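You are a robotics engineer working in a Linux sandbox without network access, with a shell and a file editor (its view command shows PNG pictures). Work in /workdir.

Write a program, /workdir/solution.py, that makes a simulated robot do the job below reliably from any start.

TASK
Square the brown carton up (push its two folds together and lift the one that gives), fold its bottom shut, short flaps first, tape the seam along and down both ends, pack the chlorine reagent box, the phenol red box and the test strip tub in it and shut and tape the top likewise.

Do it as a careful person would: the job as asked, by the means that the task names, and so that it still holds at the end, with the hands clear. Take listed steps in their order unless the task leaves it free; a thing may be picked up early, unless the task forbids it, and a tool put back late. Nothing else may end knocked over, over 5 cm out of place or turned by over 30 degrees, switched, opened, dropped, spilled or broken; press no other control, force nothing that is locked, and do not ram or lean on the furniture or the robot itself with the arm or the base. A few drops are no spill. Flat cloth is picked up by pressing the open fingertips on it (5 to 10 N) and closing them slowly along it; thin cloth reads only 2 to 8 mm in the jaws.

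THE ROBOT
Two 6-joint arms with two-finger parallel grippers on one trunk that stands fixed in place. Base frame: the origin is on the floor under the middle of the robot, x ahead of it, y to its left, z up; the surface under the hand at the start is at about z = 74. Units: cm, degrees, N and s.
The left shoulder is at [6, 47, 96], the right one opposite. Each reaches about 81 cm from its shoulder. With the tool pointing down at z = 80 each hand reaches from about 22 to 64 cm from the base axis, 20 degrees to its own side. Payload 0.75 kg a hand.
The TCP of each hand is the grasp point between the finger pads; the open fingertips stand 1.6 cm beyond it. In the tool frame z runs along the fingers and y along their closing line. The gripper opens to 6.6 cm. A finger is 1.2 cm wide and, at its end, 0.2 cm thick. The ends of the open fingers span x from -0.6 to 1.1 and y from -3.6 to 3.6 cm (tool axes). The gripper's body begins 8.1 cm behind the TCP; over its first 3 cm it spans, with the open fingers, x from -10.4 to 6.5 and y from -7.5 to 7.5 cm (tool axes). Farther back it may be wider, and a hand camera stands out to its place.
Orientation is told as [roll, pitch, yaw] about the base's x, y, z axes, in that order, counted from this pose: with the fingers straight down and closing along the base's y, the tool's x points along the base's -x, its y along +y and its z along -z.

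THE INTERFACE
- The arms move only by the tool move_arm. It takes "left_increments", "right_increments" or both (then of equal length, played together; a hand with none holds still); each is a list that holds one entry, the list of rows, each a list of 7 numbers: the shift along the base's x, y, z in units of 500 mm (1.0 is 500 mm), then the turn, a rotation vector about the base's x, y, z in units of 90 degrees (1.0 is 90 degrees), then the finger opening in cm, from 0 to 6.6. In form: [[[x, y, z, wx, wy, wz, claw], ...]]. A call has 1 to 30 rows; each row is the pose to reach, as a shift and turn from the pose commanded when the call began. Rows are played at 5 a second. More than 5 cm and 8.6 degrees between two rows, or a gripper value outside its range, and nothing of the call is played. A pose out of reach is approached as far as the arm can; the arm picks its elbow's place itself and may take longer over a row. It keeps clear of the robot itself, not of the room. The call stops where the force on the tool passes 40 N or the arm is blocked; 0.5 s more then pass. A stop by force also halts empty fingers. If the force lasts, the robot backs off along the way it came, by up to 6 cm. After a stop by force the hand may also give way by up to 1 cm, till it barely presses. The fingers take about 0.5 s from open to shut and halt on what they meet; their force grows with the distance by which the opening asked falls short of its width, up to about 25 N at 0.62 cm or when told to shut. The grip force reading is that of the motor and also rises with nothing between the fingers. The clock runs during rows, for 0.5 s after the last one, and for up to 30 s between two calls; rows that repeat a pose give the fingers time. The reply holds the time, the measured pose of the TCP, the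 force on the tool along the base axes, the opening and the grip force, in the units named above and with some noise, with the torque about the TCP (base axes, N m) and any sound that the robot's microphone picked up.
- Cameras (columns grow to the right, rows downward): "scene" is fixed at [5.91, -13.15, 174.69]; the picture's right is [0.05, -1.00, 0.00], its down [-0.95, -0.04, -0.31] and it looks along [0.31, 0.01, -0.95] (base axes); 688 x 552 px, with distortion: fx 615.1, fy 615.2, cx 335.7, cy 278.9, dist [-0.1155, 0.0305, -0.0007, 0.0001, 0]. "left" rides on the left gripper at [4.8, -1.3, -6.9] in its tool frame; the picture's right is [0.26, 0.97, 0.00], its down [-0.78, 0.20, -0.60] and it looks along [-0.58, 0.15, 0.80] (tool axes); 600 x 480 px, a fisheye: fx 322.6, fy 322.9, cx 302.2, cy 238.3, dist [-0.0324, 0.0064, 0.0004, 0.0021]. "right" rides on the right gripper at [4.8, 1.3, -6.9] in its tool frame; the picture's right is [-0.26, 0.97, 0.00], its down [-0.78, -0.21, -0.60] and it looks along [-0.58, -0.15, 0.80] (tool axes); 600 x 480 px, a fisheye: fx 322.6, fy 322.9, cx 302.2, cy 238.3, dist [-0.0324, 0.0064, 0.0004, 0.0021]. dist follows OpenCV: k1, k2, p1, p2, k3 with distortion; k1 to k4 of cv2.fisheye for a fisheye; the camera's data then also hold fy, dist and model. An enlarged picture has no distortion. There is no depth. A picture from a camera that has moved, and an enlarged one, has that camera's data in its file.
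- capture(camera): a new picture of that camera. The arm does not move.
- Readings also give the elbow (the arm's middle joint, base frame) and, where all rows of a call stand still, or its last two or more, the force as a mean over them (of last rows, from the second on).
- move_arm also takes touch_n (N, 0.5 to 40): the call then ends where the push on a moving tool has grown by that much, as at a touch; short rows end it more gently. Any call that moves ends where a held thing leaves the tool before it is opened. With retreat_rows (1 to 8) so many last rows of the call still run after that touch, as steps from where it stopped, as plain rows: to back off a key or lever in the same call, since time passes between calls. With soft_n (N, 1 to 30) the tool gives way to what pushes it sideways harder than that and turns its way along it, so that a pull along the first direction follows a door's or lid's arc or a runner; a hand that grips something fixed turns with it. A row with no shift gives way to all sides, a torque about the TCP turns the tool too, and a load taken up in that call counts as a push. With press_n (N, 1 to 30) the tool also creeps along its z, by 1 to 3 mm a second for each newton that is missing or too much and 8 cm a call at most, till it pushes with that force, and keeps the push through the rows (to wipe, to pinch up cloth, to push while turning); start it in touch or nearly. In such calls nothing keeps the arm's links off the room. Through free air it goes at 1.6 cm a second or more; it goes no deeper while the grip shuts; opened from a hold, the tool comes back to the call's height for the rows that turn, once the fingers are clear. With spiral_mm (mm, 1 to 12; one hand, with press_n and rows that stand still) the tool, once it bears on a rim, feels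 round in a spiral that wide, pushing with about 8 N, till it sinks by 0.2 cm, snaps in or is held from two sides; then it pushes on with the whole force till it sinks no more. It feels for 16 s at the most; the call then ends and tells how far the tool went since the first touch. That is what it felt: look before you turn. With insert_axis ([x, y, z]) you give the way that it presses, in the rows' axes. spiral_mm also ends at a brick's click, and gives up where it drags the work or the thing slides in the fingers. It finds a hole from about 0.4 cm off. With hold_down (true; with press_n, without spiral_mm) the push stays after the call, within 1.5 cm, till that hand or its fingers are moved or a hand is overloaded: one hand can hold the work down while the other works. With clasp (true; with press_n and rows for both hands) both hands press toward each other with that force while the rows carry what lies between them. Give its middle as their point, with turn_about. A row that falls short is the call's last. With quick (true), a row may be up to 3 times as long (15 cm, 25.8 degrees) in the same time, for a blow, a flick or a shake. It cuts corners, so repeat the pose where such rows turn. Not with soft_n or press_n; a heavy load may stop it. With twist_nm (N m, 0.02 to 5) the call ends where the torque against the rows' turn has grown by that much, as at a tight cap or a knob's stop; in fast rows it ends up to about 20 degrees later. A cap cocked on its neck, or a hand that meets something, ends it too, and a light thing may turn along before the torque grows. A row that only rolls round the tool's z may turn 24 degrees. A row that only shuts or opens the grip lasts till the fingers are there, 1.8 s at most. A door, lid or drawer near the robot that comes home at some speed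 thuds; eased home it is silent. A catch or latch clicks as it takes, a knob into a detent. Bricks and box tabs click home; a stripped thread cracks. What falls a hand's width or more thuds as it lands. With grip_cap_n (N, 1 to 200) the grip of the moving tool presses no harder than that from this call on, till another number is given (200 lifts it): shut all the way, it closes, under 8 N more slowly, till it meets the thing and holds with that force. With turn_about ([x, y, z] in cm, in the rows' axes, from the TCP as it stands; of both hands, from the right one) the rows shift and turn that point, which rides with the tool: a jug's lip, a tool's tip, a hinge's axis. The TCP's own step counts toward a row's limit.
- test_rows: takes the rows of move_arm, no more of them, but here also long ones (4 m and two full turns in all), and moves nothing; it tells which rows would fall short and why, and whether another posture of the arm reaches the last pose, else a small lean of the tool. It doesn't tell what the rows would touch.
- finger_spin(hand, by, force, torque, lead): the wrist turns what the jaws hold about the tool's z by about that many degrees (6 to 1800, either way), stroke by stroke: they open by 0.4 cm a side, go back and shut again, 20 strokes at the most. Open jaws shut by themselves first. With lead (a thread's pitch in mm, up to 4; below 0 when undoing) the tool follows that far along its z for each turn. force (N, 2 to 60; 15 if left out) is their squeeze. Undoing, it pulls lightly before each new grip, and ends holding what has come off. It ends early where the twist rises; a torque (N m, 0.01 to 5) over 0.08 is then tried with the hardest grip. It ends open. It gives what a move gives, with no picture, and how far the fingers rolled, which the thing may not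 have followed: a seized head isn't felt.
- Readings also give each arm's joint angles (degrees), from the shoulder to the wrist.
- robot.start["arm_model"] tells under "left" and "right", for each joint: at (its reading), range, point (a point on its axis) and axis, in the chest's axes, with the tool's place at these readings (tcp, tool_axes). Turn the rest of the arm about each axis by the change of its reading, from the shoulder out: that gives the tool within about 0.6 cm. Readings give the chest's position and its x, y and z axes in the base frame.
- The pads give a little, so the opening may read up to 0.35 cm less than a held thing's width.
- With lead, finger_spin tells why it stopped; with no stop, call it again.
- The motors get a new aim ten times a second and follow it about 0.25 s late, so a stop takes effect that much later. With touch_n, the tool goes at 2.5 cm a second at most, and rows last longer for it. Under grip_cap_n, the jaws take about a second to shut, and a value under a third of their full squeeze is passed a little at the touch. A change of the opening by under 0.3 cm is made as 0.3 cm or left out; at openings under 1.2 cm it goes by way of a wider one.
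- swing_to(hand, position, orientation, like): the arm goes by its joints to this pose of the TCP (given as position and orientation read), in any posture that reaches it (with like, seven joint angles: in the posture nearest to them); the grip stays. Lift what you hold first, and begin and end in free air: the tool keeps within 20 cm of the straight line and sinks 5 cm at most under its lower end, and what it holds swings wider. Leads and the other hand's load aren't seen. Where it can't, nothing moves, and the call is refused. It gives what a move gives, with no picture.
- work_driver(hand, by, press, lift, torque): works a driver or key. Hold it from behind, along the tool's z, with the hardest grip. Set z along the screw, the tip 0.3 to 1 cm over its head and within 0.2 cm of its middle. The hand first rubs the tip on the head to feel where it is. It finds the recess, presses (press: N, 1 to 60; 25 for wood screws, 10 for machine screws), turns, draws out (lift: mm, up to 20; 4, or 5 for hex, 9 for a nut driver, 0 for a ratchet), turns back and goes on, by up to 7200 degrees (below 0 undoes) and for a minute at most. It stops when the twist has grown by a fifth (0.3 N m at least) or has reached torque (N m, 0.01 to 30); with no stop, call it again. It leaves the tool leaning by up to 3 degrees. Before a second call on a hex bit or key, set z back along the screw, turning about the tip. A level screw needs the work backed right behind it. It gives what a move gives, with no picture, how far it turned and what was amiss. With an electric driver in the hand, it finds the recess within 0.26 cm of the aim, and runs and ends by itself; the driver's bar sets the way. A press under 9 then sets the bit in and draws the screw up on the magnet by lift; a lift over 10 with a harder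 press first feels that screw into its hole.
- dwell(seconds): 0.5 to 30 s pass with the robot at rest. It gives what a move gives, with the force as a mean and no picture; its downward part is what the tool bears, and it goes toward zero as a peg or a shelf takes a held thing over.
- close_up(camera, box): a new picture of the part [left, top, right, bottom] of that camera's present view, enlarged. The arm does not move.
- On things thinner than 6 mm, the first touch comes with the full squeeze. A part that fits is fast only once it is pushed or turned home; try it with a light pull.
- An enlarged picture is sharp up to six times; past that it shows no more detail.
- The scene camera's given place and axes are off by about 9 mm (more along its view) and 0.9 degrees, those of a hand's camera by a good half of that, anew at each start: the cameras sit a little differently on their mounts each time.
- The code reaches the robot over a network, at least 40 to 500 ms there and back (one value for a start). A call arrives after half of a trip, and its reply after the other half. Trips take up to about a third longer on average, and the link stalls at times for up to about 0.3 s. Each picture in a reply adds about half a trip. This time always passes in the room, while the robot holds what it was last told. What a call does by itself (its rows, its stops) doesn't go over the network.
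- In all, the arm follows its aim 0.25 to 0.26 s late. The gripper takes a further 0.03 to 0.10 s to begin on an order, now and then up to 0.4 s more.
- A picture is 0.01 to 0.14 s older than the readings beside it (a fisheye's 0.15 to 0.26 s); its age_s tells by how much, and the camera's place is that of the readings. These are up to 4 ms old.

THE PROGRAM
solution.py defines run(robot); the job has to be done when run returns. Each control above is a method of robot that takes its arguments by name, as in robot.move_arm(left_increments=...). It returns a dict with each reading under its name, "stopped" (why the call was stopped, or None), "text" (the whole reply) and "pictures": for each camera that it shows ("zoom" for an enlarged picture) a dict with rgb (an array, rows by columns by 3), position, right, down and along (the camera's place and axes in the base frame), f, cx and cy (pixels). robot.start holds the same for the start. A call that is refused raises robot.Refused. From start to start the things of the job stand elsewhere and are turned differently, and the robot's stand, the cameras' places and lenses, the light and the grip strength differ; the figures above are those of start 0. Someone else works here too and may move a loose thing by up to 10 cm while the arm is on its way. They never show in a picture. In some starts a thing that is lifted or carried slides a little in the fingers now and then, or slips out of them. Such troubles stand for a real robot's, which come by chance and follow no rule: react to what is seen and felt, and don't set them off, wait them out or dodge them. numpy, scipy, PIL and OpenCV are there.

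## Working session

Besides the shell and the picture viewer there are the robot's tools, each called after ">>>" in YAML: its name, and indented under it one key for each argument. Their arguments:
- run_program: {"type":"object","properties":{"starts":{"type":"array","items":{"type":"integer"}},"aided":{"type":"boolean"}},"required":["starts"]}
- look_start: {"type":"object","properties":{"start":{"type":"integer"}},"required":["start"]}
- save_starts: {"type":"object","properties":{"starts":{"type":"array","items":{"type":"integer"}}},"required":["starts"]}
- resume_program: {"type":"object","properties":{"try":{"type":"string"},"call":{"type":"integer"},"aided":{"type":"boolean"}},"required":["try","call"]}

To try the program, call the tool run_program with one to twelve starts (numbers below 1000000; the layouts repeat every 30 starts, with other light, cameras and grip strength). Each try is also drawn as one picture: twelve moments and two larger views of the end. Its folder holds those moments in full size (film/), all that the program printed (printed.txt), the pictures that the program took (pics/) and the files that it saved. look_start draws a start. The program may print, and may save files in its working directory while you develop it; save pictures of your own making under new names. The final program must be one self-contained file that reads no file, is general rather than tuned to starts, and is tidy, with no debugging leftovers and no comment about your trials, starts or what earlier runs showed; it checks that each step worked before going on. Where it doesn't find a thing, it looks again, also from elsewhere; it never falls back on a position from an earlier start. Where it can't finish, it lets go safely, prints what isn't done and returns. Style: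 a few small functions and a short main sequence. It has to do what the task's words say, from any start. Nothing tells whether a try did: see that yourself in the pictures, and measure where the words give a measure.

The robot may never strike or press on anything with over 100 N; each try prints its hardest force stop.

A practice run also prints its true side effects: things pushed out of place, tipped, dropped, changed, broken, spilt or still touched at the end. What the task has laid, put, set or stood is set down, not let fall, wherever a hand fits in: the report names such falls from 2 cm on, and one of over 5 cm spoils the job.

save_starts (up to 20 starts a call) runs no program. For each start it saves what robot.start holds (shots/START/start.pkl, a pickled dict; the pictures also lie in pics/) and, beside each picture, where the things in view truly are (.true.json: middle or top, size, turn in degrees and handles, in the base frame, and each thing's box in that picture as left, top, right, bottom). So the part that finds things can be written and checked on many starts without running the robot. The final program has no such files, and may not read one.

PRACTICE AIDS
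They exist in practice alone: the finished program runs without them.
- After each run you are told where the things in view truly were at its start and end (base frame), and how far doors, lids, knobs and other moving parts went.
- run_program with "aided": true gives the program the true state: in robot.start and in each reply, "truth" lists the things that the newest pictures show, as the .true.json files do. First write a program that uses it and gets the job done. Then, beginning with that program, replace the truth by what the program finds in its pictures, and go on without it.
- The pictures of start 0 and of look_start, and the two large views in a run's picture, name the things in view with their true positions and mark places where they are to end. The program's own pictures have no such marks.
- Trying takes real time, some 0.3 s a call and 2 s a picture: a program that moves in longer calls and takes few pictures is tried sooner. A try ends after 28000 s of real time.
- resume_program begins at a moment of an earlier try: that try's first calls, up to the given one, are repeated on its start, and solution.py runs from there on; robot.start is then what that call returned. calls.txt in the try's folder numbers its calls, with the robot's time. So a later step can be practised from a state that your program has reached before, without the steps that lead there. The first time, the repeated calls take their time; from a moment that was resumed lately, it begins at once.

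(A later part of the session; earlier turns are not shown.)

View /workdir/v/all0.jpg

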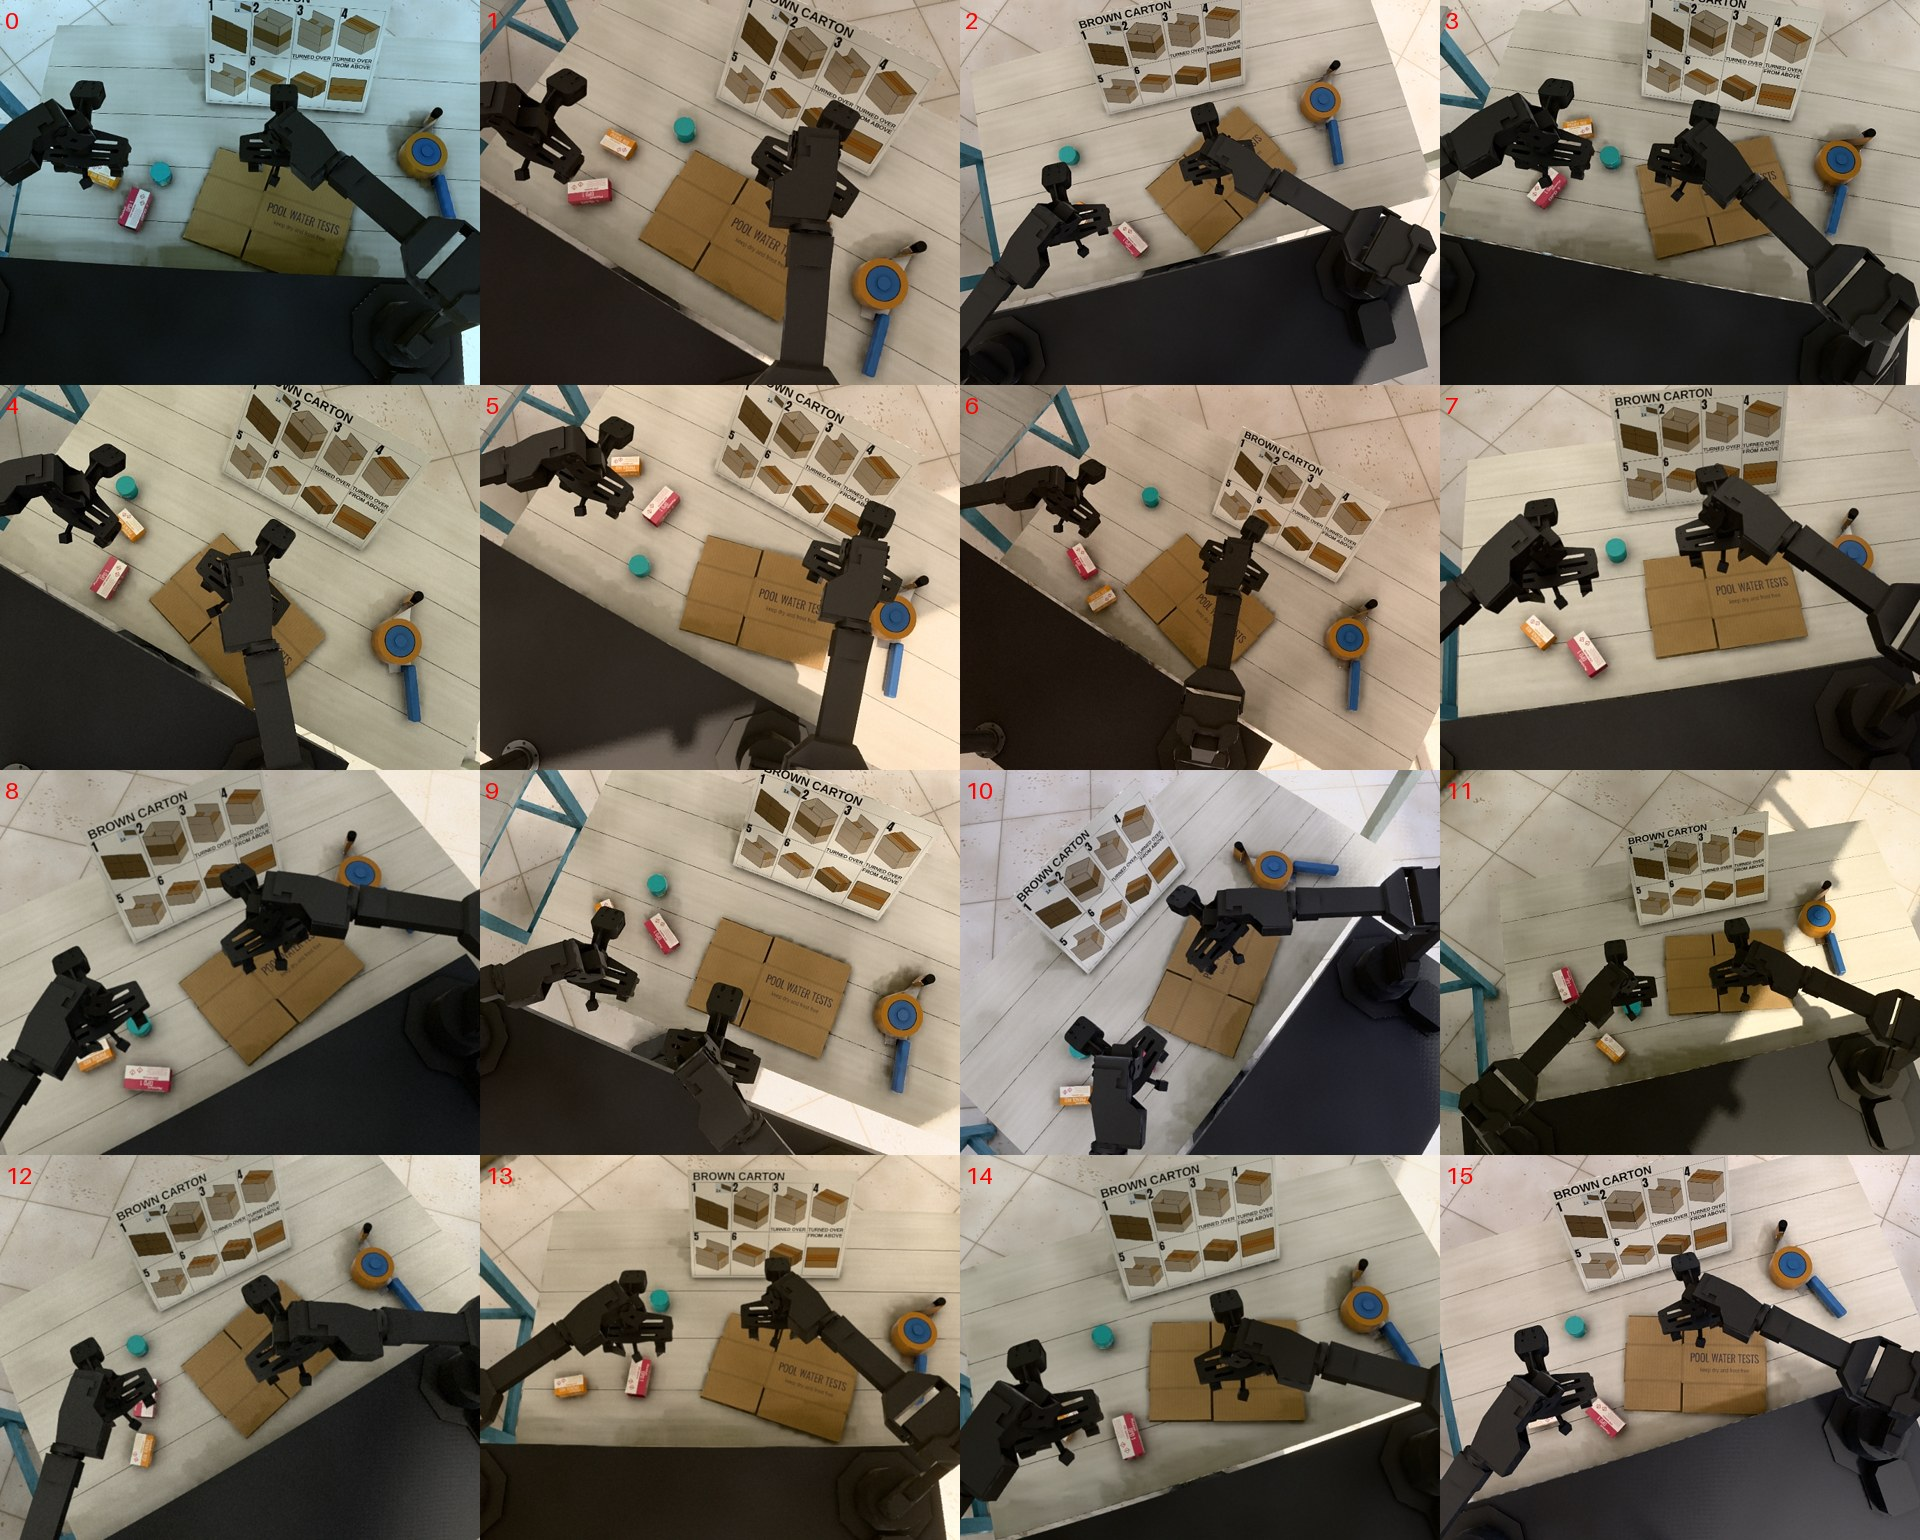

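View /workdir/v/all1.jpg

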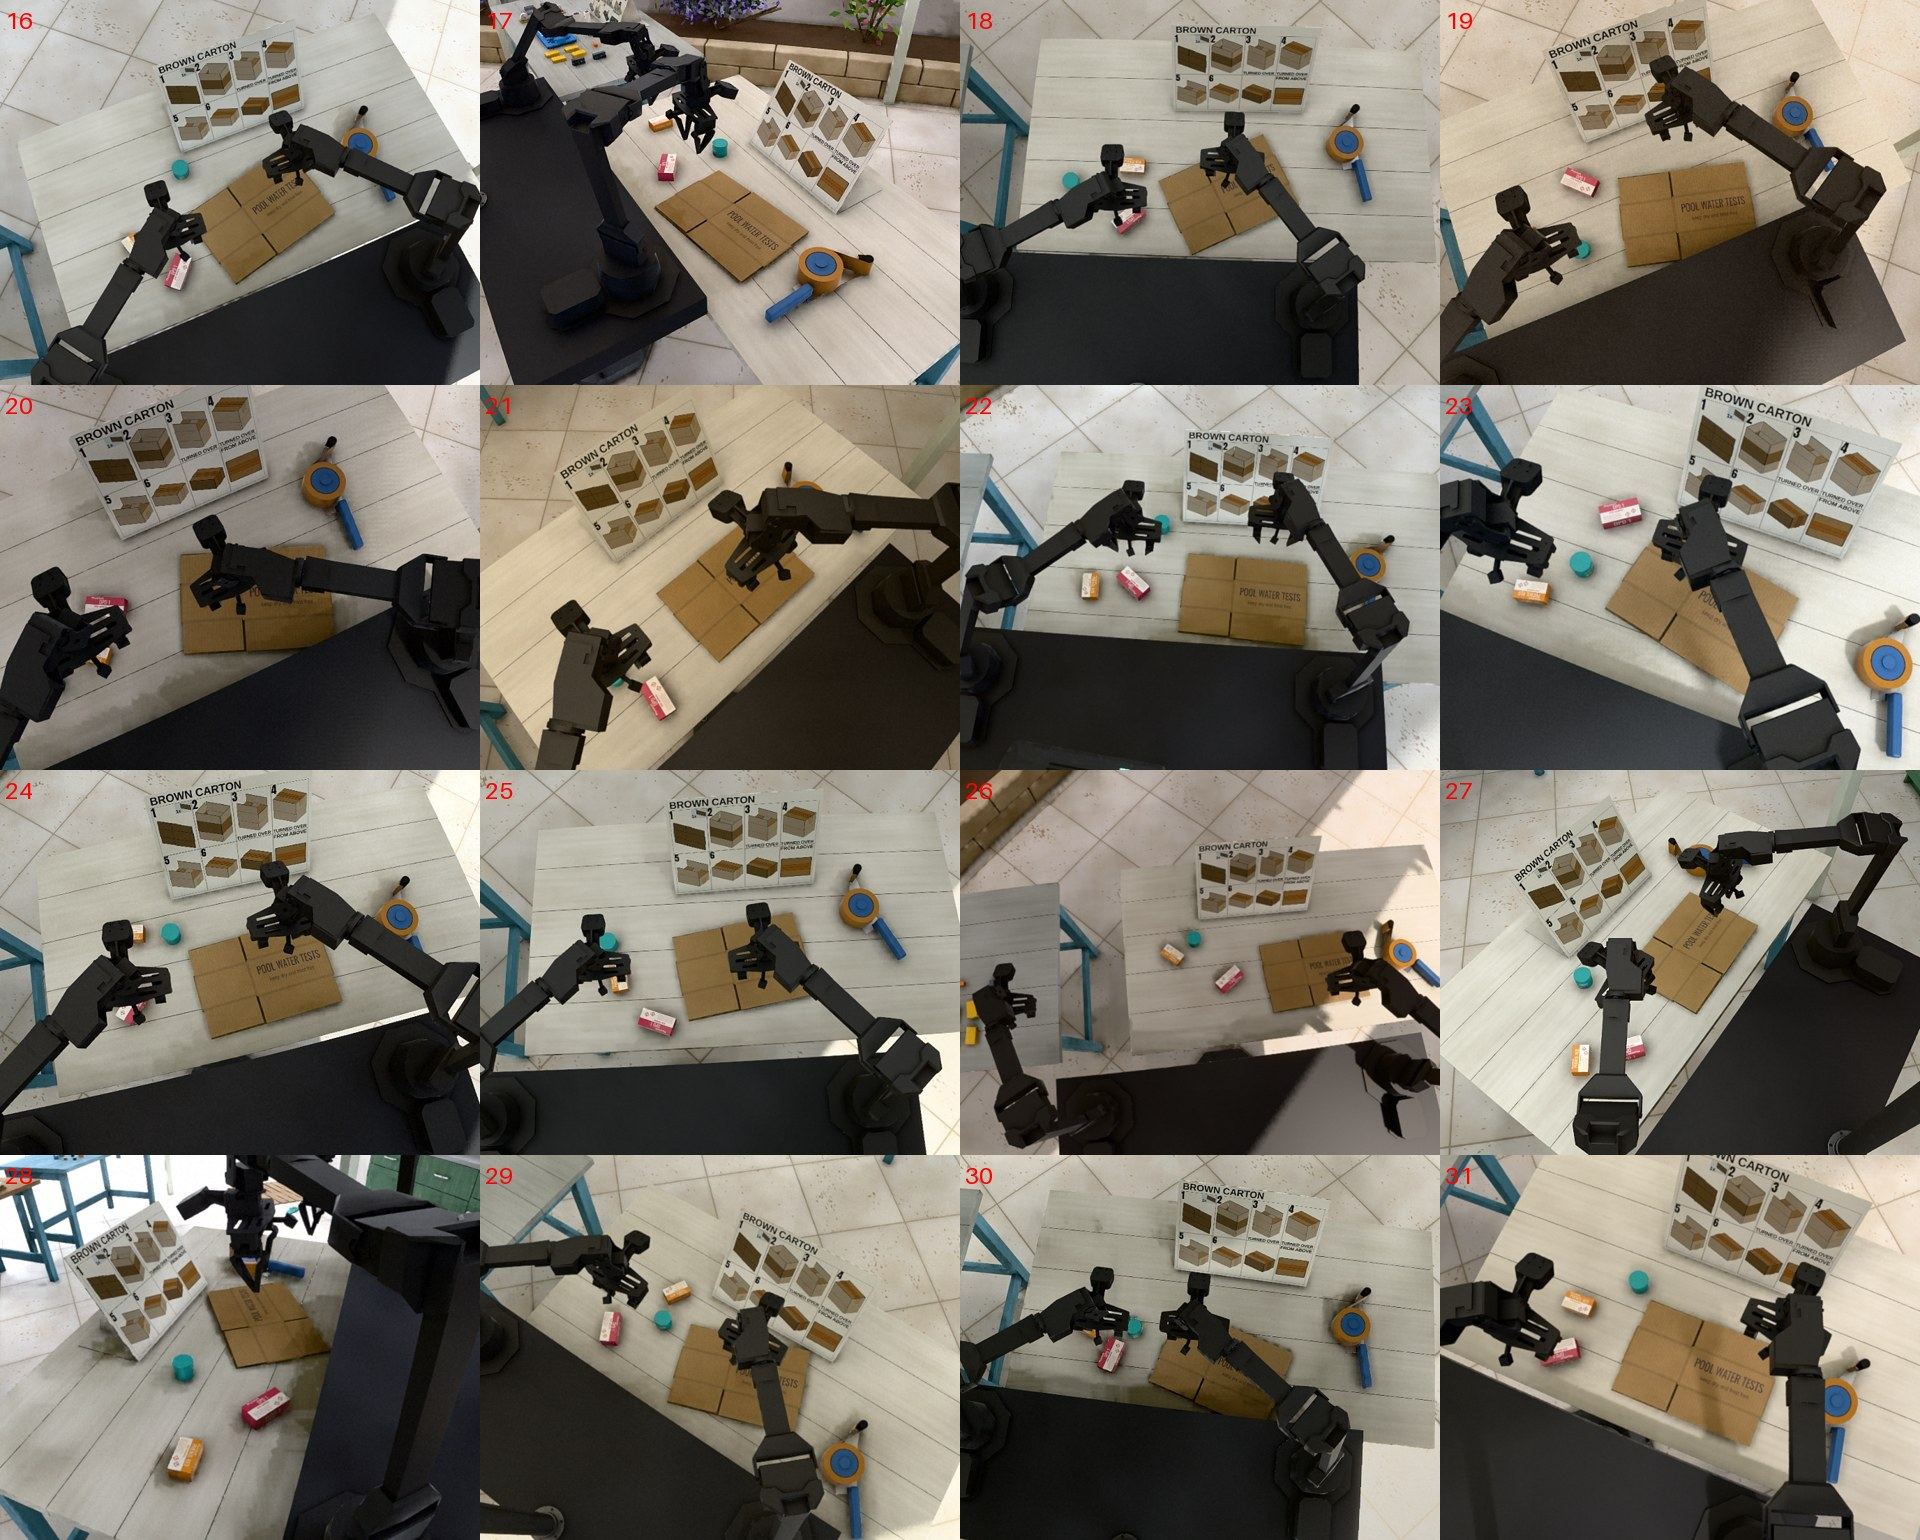

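```bash
cd /workdir; cat > solution.py <<'E'
import numpy as np, time
from scipy.spatial.transform import Rotation as Rot
def run(robot):
    print(dir(robot))
    t=time.time()
    r=robot.close_up(camera='scene',box=[340,0,660,256])
    print(r['text'],list(r['pictures']),time.time()-t)
    print({k:v for k,v in r['pictures']['zoom'].items() if k!='rgb'}, r['pictures']['zoom']['rgb'].shape)
    r=robot.close_up(camera='scene',box=[480,330,688,552])
    rows=[[0,0.01*i,0.005*i,0,0,0,6.6] for i in range(1,11)]
    t=time.time()
    r=robot.move_arm(right_increments=[rows])
    print(r['text'],list(r['pictures']),time.time()-t)
    print(r.keys())
    r=robot.test_rows(right_increments=[[[0,0,-0.6,0,0,0,6.6],[0,0,-0.6,0,1,0,6.6]]])
    print(r)
    r=robot.dwell(seconds=1)
    print(r['text'])
    r=robot.capture(camera='scene')
    print(r['text'])
    print(r.get('truth'))
E
```

```text
(no output)
```

>>> run_program:
  starts: [1]
  aided: true

```text
start 1: the program ran to its end; ended at 6 s after 6 calls; force stops 0; side effects: none; picture: runs/004_start1/film.png
truly, at the start (base frame, cm): brown carton middle [39.1, -16.7, 74.2], turned -90.0 degrees; chlorine reagent box middle [30.0, 9.6, 75.7], turned 127.0 degrees; brown carton inside top [34.6, -16.7, 81.8], turned -90.0 degrees; phenol red box middle [43.3, 10.4, 75.5], turned -88.0 degrees; test strip tub middle [54.2, -1.8, 76.2], turned 62.0 degrees; brown carton back wall middle [39.1, -31.7, 75.1], turned to 178.0 degrees (shut 90.0, open 0.0); brown carton back top flap middle [48.0, -31.7, 75.1], turned to 0.0 degrees (shut 90.0, open 0.0); brown carton back bottom flap middle [30.2, -31.7, 75.1], turned to 0.0 degrees (shut 90.0, open 0.0); brown carton left bottom flap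 middle [30.6, -13.2, 74.8], turned to 0.0 degrees (shut 90.0, open 0.0); brown carton front top flap middle [48.0, -16.7, 74.2], turned to 0.0 degrees (shut 90.0, open 0.0); brown carton left wall middle [39.1, -13.2, 74.8], turned to 2.0 degrees (shut 90.0, open 0.0); brown carton left top flap middle [47.6, -13.2, 74.8], turned to 0.0 degrees (shut 90.0, open 0.0); brown carton front bottom flap middle [30.2, -16.7, 74.2], turned to 0.0 degrees (shut 90.0, open 0.0); blue tape gun middle [40.5, -58.8, 76.9], turned 10.0 degrees; leaflet middle [76.0, -24.2, 87.3], turned -90.0 degrees
truly, at the end (base frame, cm): brown carton middle [39.1, -16.7, 74.2], turned -90.0 degrees; chlorine reagent box middle [30.0, 9.6, 75.7], turned 127.0 degrees; brown carton inside top [34.6, -16.7, 81.8], turned -90.0 degrees; phenol red box middle [43.3, 10.4, 75.5], turned -88.0 degrees; test strip tub middle [54.2, -1.8, 76.2], turned 62.0 degrees; brown carton back wall middle [39.1, -31.7, 75.1], turned to 178.0 degrees (shut 90.0, open 0.0); brown carton back top flap middle [48.0, -31.7, 75.1], turned to 0.0 degrees (shut 90.0, open 0.0); brown carton left bottom flap middle [30.6, -13.2, 74.8], turned to 0.0 degrees (shut 90.0, open 0.0); brown carton back bottom flap middle [30.2, -31.7, 75.1], turned to 0.0 degrees (shut 90.0, open 0.0); brown carton front top flap middle [48.0, -16.7, 74.2], turned to 0.0 degrees (shut 90.0, open 0.0); brown carton left wall middle [39.1, -13.2, 74.8], turned to 2.0 degrees (shut 90.0, open 0.0); brown carton left top flap middle [47.6, -13.2, 74.8], turned to 0.0 degrees (shut 90.0, open 0.0); brown carton front bottom flap middle [30.2, -16.7, 74.2], turned to 0.0 degrees (shut 90.0, open 0.0); leaflet middle [76.0, -24.2, 87.3], turned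 -90.0 degrees; blue tape gun middle [40.5, -58.8, 76.9], turned 10.0 degrees
truly, parts that move: brown carton back wall turns from 90 (shut) to 0 (open) degrees: 178 at the start, 178 to 178 on the way, 178 at the end; brown carton back top flap turns from 90 (shut) to 0 (open) degrees: 0 at the start, 0 to 0 on the way, 0 at the end; brown carton back bottom flap turns from 90 (shut) to 0 (open) degrees: 0 at the start, 0 to 0 on the way, 0 at the end; brown carton left bottom flap turns from 90 (shut) to 0 (open) degrees: 0 at the start, 0 to 0 on the way, 0 at the end; brown carton front top flap turns from 90 (shut) to 0 (open) degrees: 0 at the start, 0 to 0 on the way, 0 at the end; brown carton left wall turns from 90 (shut) to 0 (open) degrees: 2 at the start, 2 to 2 on the way, 2 at the end; brown carton left top flap turns from 90 (shut) to 0 (open) degrees: 0 at the start, 0 to 0 on the way, 0 at the end; brown carton front bottom flap turns from 90 (shut) to 0 (open) degrees: 0 at the start, 0 to 0 on the way, 0 at the end
4.0, 74.3]}, {'name': 'chlorine reagent box', 'centre': [30.0, 9.6, 75.7], 'size': [9.5, 4.8, 3.4], 'yaw': 127.0, 'tilt': 0, 'foot_top_z': [74.0, 77.4]}, {'name': 'brown carton inside', 'top': [34.6, -16.7, 81.8], 'size': [20.8, 13.8], 'yaw': -90.0}, {'name': 'phenol red box', 'centre': [43.3, 10.4, 75.5], 'size': [7.5, 4.4, 3.0], 'yaw': -88.0, 'tilt': 0, 'foot_top_z': [74.0, 77.0]}, {'name': 'test strip tub', 'centre': [54.2, -1.8, 76.2], 'size': [5.0, 5.0, 4.5], 'yaw': 62.0, 'tilt': 0, 'foot_top_z': [74.0, 78.5]}, {'name': 'brown carton back wall', 'centre': [39.1, -31.7, 75.1], 'moves': 'turns', 'axis': [-1.0, 0.0, 0.0], 'pivot': [39.1, -42.7, 74.9], 'now': 178.0, 'shut_open': [90.0, 0.0]}, {'name': 'brown carton back top flap', 'centre':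 [48.0, -31.7, 75.1], 'handles': [[51.0, -31.7, 75.1]], 'moves': 'turns', 'axis': [0.0, 1.0, 0.0], 'pivot': [44.2, -31.7, 75.1], 'now': 0.0, 'shut_open': [90.0, 0.0]}, {'name': 'brown carton left bottom flap', 'centre': [30.6, -13.2, 74.8], 'handles': [[27.6, -15.6, 74.9]], 'moves': 'turns', 'axis': [0.0, -1.0, 0.03], 'pivot': [34.4, -13.2, 74.8], 'now': 0.0, 'shut_open': [90.0, 0.0]}, {'name': 'brown carton back bottom flap', 'centre': [30.2, -31.7, 75.1], 'handles': [[27.2, -35.2, 75.1]], 'moves': 'turns', 'axis': [0.0, -1.0, 0.0], 'pivot': [34.0, -31.7, 75.1], 'now': 0.0, 'shut_open': [90.0, 0.0]}, {'name': 'brown carton front top flap', 'centre': [48.0, -16.7, 74.2], 'handles': [[51.0, -16.7, 74.2]], 'moves': 'turns', 'axis': [0.0, -1.0, 0.0], 'pivot': [44.2, -16.7, 74.2], 'now': 0.0, 'shut_open': [90.0, 0.0]}, {'name': 'brown carton left wall', 'centre': [39.1, -13.2, 74.8], 'moves': 'turns', 'axis': [-1.0, 0.0, 0.0], 'pivot': [39.1, -20.7, 74.9], 'now': 2.0, 'shut_open': [90.0, 0.0]}, {'name': 'brown carton left top flap', 'centre': [47.6, -13.2, 74.8], 'handles': [[50.6, -13.2, 74.8]], 'moves': 'turns', 'axis': [0.0, 1.0, -0.03], 'pivot': [43.8, -13.2, 74.8], 'now': 0.0, 'shut_open': [90.0, 0.0]}, {'name': 'brown carton front bottom flap', 'centre': [30.2, -16.7, 74.2], 'handles': [[27.2, -13.1, 74.2]], 'moves': 'turns', 'axis': [0.0, 1.0, 0.0], 'pivot': [34.0, -16.7, 74.2], 'now': 0.0, 'shut_open': [90.0, 0.0]}, {'name': 'leaflet', 'centre': [76.0, -24.2, 87.3], 'size': [42.0, 19.3, 26.5], 'yaw': -90.0, 'tilt': 0, 'foot_top_z': [74.0, 100.5]}, {'name': 'blue tape gun', 'centre': [40.5, -58.8, 76.9], 'size': [30.7, 12.5, 5.8], 'yaw': 10.0, 'tilt': 0, 'foot_top_z': [74.0, 79.8], 'handles': [[31.6, -62.1, 76.9]]}]
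```

```bash
cd /workdir; ls -R runs/004_start1; cut -c1-600 runs/004_start1/printed.txt; cat runs/004_start1/calls.txt
```

```text
runs/004_start1:
calls.txt
film
film.png
pics
printed.txt
solution.py

runs/004_start1/film:
00_0s.png
01_0s.png
02_5s.png
03_5s.png
04_5s.png
05_5s.png
06_5s.png
07_5s.png
08_5s.png
09_5s.png
10_6s.png
11_6s.png

runs/004_start1/pics:
000_left.json
000_left.png
000_right.json
000_right.png
000_scene.json
000_scene.png
001_zoom.json
001_zoom.png
002_zoom.json
002_zoom.png
007_scene.json
007_scene.png
['Refused', '__class__', '__delattr__', '__dict__', '__dir__', '__doc__', '__eq__', '__firstlineno__', '__format__', '__ge__', '__getattr__', '__getattribute__', '__getstate__', '__gt__', '__hash__', '__init__', '__init_subclass__', '__le__', '__lt__', '__module__', '__ne__', '__new__', '__reduce__', '__reduce_ex__', '__repr__', '__setattr__', '__sizeof__', '__static_attributes__', '__str__', '__subclasshook__', '__weakref__', '_answer', '_n', 'start']
2.02 times; it has an f, cx and cy of its own ['zoom'] 1.217015266418457
{'position': array([ 19.89, -32.23, 170.41]), 'right': array([ 0.4956, -0.8685,  0.    ]), 'down': array([-0.8306, -0.474 , -0.2923]), 'along': array([ 0.2538,  0.1449, -0.9563]), 'f': 1246.0, 'cx': -6.2, 'cy': 594.1, 'age_s': 0.074} (548, 688, 3)
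clock: 3.4
left_position: [28.42, 4.92, 104.35]
left_orientation: [0.8, 0.5, -0.3]
left_force: [3.3, -6.9, 2.9]
left_ft_torque: [0.16, 0.13, -0.01]
left_grip_width: 6.59
left_grip_force: 0.1
left_joint angles: [61.9, 25.3, 0.0, 57.5, 0.1, 98.1, 61.6]
left_elbow: [14.62, 30.88, 120.6]
right_position: [42.34, -27.34, 108.09]
right_orientation: [-0.2, 0.7, 0.0]
right_force: [-7.5, -4.4, -5.4]
right_ft_torque: [-0.01, -0.23, -0.01]
right_grip_width: 6.59
right_grip_force: 0.1
right_joint angles: [28.4, 11.5, 0.0, 71.1, 0.1, 98.2, 28.3]
right_elbow: [16.39, -41.41, 124.19]
right joints allow a turn about the tool's z of: [140.0, -200.0]
chest position: [-0.0, 0.0, 95.99]
chest axes: [[1.0, 0.0, 0.0], [0.0, 1.0, 0.0], [0.0, 0.0, 1.0]] [] 2.6052653789520264
dict_keys(['stopped', 'text', 'clock', 'left_position', 'left_orientation', 'left_force', 'left_ft_torque', 'left_grip_width', 'left_grip_force', 'left_joint angles', 'left_elbow', 'right_position', 'right_orientation', 'right_force', 'right_ft_torque', 'right_grip_width', 'right_grip_force', 'right_joint angles', 'right_elbow', "right joints allow a turn about the tool's z of", 'chest position', 'chest axes', 'truth', 'pictures'])
{'stopped': None, 'text': 'right hand would fall short: row 2 (row 2: joint 2 at its end (1 is at the shoulder); short by 0.1 cm and 29.0 degrees; no clear posture reaches the last pose from here; it does with the tool turned by [0.0, -21.0, -21.0] degrees about the base axes)', 'right hand would fall short': 'row 2 (row 2: joint 2 at its end (1 is at the shoulder); short by 0.1 cm and 29.0 degrees; no clear posture reaches the last pose from here; it does with the tool turned by [0.0, -21.0, -21.0] degrees about the base axes)', 'truth': [{'name': 'brown carton', 'centre': [39.1, -16.7, 74.2]
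clock: 5.2
left_position: [28.41, 4.93, 104.34]
left_orientation: [0.8, 0.5, -0.3]
left_force: [3.1, -5.2, 2.8]
left_mean force: [3.2, -5.83, 3.24]
left_ft_torque: [0.12, 0.1, -0.02]
left_grip_width: 6.59
left_grip_force: 0.1
left_joint angles: [61.9, 25.3, 0.0, 57.5, 0.1, 98.1, 61.6]
left_elbow: [14.62, 30.88, 120.6]
right_position: [42.35, -27.32, 108.12]
right_orientation: [-0.2, 0.7, 0.0]
right_force: [-7.4, -2.9, -4.2]
right_mean force: [-7.63, -4.21, -4.74]
right_ft_torque: [0.02, -0.21, -0.01]
right_grip_width: 6.59
right_grip_force: 0.1
right_joint angles: [28.4, 11.5, 0.0, 71.0, 0.1, 98.2, 28.3]
right_elbow: [16.39, -41.41, 124.19]
chest position: [-0.0, 0.0, 95.99]
chest axes: [[1.0, 0.0, 0.0], [0.0, 1.0, 0.0], [0.0, 0.0, 1.0]]
taken
[{'name': 'brown carton', 'centre': [39.1, -16.7, 74.2], 'size': [22.0, 10.1, 0.4], 'yaw': -90.0, 'tilt': 0, 'foot_top_z': [74.0, 74.3]}, {'name': 'chlorine reagent box', 'centre': [30.0, 9.6, 75.7], 'size': [9.5, 4.8, 3.4], 'yaw': 127.0, 'tilt': 0, 'foot_top_z': [74.0, 77.4]}, {'name': 'brown carton inside', 'top': [34.6, -16.7, 81.8], 'size': [20.8, 13.8], 'yaw': -90.0}, {'name': 'phenol red box', 'centre': [43.3, 10.4, 75.5], 'size': [7.5, 4.4, 3.0], 'yaw': -88.0, 'tilt': 0, 'foot_top_z': [74.0, 77.0]}, {'name': 'test strip tub', 'centre': [54.2, -1.8, 76.2], 'size': [5.0, 5.0, 4.5], 'yaw':
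1 0.1 s close_up
2 0.6 s close_up
3 3.4 s move_arm
4 3.5 s test_rows
5 5.2 s dwell
6 5.4 s capture
```

View /workdir/runs/004_start1/pics/001_zoom.png

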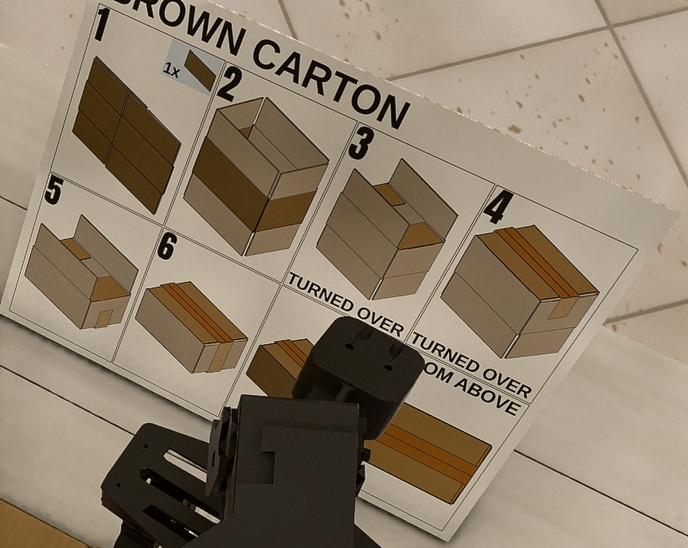

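View /workdir/runs/004_start1/pics/002_zoom.png

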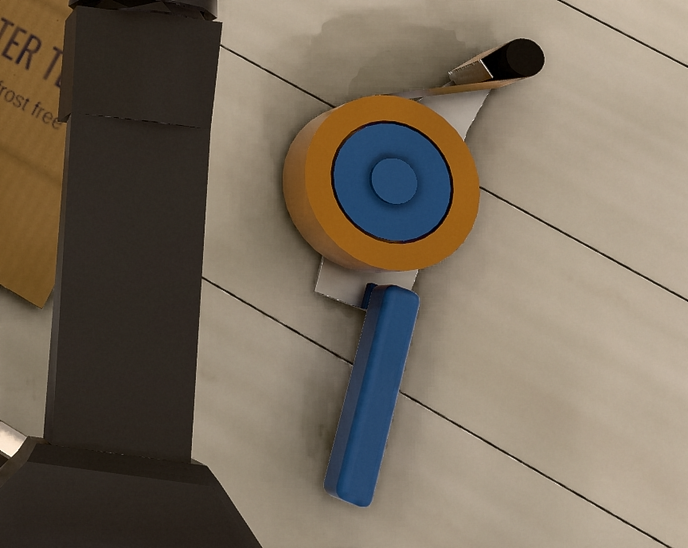

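View /workdir/runs/004_start1/film.png

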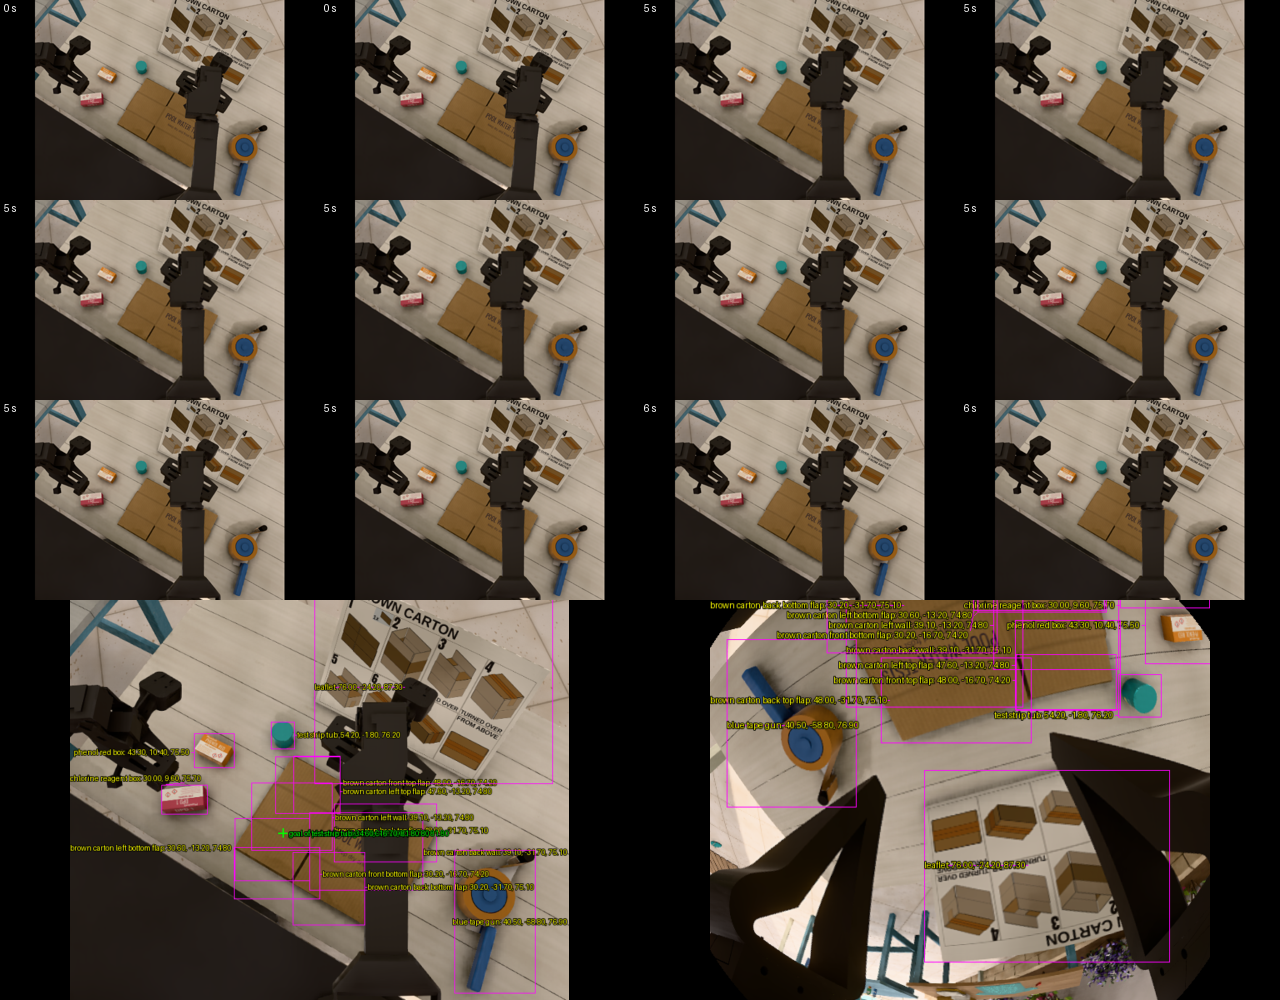

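```bash
cd /workdir; python3 -c "import mujoco" ; pip list 2>/dev/null; cat > kin.py <<'E'
import numpy as np
from scipy.spatial.transform import Rotation as Rot
R0=np.diag([-1.,1,-1])
def rot(ax,deg):
    ax=np.array(ax,float); return Rot.from_rotvec(ax/np.linalg.norm(ax)*np.radians(deg)).as_matrix()
def rpy2R(o): return Rot.from_euler('xyz',o,degrees=True).as_matrix()@R0
def R2rpy(R): return Rot.from_matrix(R@R0.T).as_euler('xyz',degrees=True)
E
python3 - <<'E'
import pickle,numpy as np
from kin import *
for s in [0,1,2,26]:
  st=pickle.load(open(f'shots/{s}/start.pkl','rb'))
  for h in ['left','right']:
    m=st['arm_model'][h]; P=np.array(m['point'])
    u=P[3]-P[1]; f=P[5]-P[3]
    print(h,m['at'],np.linalg.norm(u).round(2),np.linalg.norm(f).round(2),np.linalg.norm(np.array(m['tcp'])-P[5]).round(2),'elev u',np.degrees(np.arctan2(u[2],np.hypot(*u[:2]))).round(2),'elev f',np.degrees(np.arctan2(f[2],np.hypot(*f[:2]))).round(2),'az',np.degrees(np.arctan2(u[1],u[0])).round(2))
    print(np.abs(rpy2R(st[h+'_orientation']).T-np.array(m['tool_axes'])).max())
E
```

```text
left [51.36, 13.5, 0.0, 77.86, -0.04, 89.56, 51.17] 30.58 30.0 19.97 elev u 65.27 elev f -1.36 az -51.35
0.0008481899594572722
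right [41.29, 10.9, 0.0, 91.94, 0.18, 78.07, 40.98] 30.58 30.0 19.97 elev u 67.87 elev f -12.85 az 41.27
0.0006621803391452744
left [61.92, 25.34, 0.0, 57.28, 0.1, 98.4, 61.56] 30.58 30.0 19.97 elev u 53.42 elev f 7.37 az -61.92
0.0008527881871574945
right [22.2, 7.18, 0.0, 82.1, 0.13, 91.57, 22.09] 30.58 29.99 19.97 elev u 71.6 elev f 0.73 az 22.21
0.0006940547630902457
left [51.4, 13.58, 0.0, 78.7, 0.14, 88.74, 51.19] 30.58 30.0 19.98 elev u 65.18 elev f -2.27 az -51.39
0.0010055470064703044
right [43.38, 18.0, 0.0, 79.56, 0.04, 83.41, 43.09] 30.58 30.0 19.97 elev u 60.77 elev f -7.55 az 43.4
0.0006856367284596206
left [-29.76, 3.86, 0.01, 103.09, -0.17, 74.7, -29.67] 30.58 30.0 19.98 elev u 74.92 elev f -16.94 az 29.75
0.0006769483078731542
right [38.18, -3.2, 0.0, 90.87, 0.18, 93.2, 38.04] 30.59 30.0 19.97 elev u 81.97 elev f 2.31 az 38.16
0.0008955000831713123
```

```bash
cd /workdir; cat > kin.py <<'E'
import numpy as np
from scipy.spatial.transform import Rotation as Rot
R0=np.diag([-1.,1,-1])
X,Y,Z=np.eye(3)
def rot(ax,deg):
    ax=np.array(ax,float); return Rot.from_rotvec(ax/np.linalg.norm(ax)*np.radians(deg)).as_matrix()
def rpy2R(o): return Rot.from_euler('xyz',o,degrees=True).as_matrix()@R0
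def R2rpy(R): return Rot.from_matrix(R@R0.T).as_euler('xyz',degrees=True)
SIDE={'left':1,'right':-1}
LIM=np.array([[-175,175],[-104,70],[2,178],[-175,175],[-105,126],[-175,175]],float)
A0=11.24
def fk(h,q):
    """q: six joints. returns tcp, R, elbow, wrist"""
    s=-SIDE[h]
    S=np.array([6,47*SIDE[h],96.])
    R=rot(Z,s*q[0])@rot(Y,q[1])
    E=S+R@np.array([30.58*np.sin(np.radians(A0)),0,30.58*np.cos(np.radians(A0))])
    R=R@rot(Y,q[2]-90)
    W=E+R@(30*X)
    R=R@rot(X,s*q[3])@rot(Y,q[4])@rot(X,s*q[5])
    Rt=R@np.array([[0,0,1],[0,1,0],[-1,0,0]],float)
    return W+19.97*Rt[:,2],Rt,E,W
def ik(h,p,Rt):
    s=-SIDE[h]
    S=np.array([6,47*SIDE[h],96.])
    d=np.array(p)-19.97*Rt[:,2]-S
    az=np.degrees(np.arctan2(d[1],d[0])); r=np.hypot(d[0],d[1]); D=np.linalg.norm(d)
    c=(30.58**2+D*D-900)/(2*30.58*D)
    if abs(c)>1: return []
    eu=np.degrees(np.arctan2(d[2],r)+np.arccos(c))
    ef=np.degrees(np.arctan2(d[2]-30.58*np.sin(np.radians(eu)),r-30.58*np.cos(np.radians(eu))))
    q2=90-A0-eu; q3=90-q2-ef
    M=(rot(Z,az)@rot(Y,-ef)).T@Rt@np.array([[0,0,1],[0,1,0],[-1,0,0]],float).T
    a,b,c=Rot.from_matrix(M).as_euler('XYX',degrees=True)
    w=lambda x:(x+180)%360-180
    return [np.array([s*az,q2,q3,s*w(a),b,s*w(c)]),np.array([s*az,q2,q3,s*w(a+180),-b,s*w(c+180)])]
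def margin(q): return np.minimum(q-LIM[:,0],LIM[:,1]-q).min()
def frame(z,x=None,y=None):
    z=np.array(z,float); z/=np.linalg.norm(z)
    if x is not None:
        x=np.array(x,float); x=x-z*(x@z); x/=np.linalg.norm(x); y=np.cross(z,x)
    else:
        y=np.array(y,float); y=y-z*(y@z); y/=np.linalg.norm(y); x=np.cross(y,z)
    return np.column_stack([x,y,z])
E
python3 - <<'E'
import pickle,numpy as np
from kin import *
np.set_printoptions(precision=2,suppress=True)
for s in [0,1,26]:
  st=pickle.load(open(f'shots/{s}/start.pkl','rb'))
  for h in ['left','right']:
    m=st['arm_model'][h]; q=np.delete(m['at'],2)
    p,R,E,W=fk(h,q)
    print(h,q,p-st[h+'_position'],R2rpy(R),st[h+'_orientation'],ik(h,st[h+'_position'],rpy2R(st[h+'_orientation']))[0])
E
```

```text
left [51.36 13.5  77.86 -0.04 89.56 51.17] [-0.01 -0.01  0.  ] [ 0.74  0.55 -0.19] [0.7, 0.5, -0.1] [51.34 13.45 77.94 -0.05 89.47 51.24]
right [41.29 10.9  91.94  0.18 78.07 40.98] [-0.    0.01  0.01] [-0.46  0.8   0.27] [-0.5, 0.8, 0.2] [41.29 10.91 91.95  0.15 78.07 41.05]
left [61.92 25.34 57.28  0.1  98.4  61.56] [ 0.   -0.   -0.01] [ 0.85  0.57 -0.37] [0.9, 0.5, -0.3] [61.96 25.34 57.26  0.01 98.42 61.66]
right [22.2   7.18 82.1   0.13 91.57 22.09] [ 0.01  0.02 -0.01] [-0.2   0.84  0.11] [-0.2, 0.8, 0.1] [22.19  7.13 82.15  0.12 91.53 22.09]
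left [-29.76   3.86 103.09  -0.17  74.7  -29.67] [ 0.01  0.01 -0.  ] [-0.68  1.51  0.03] [-0.7, 1.5, 0.1] [-29.77   3.83 103.12  -0.14  74.7  -29.62]
right [38.18 -3.2  90.87  0.18 93.2  38.04] [-0.01 -0.01 -0.01] [-0.39  0.8   0.15] [-0.4, 0.7, 0.1] [38.21 -3.22 90.88  0.12 93.14 38.11]
```

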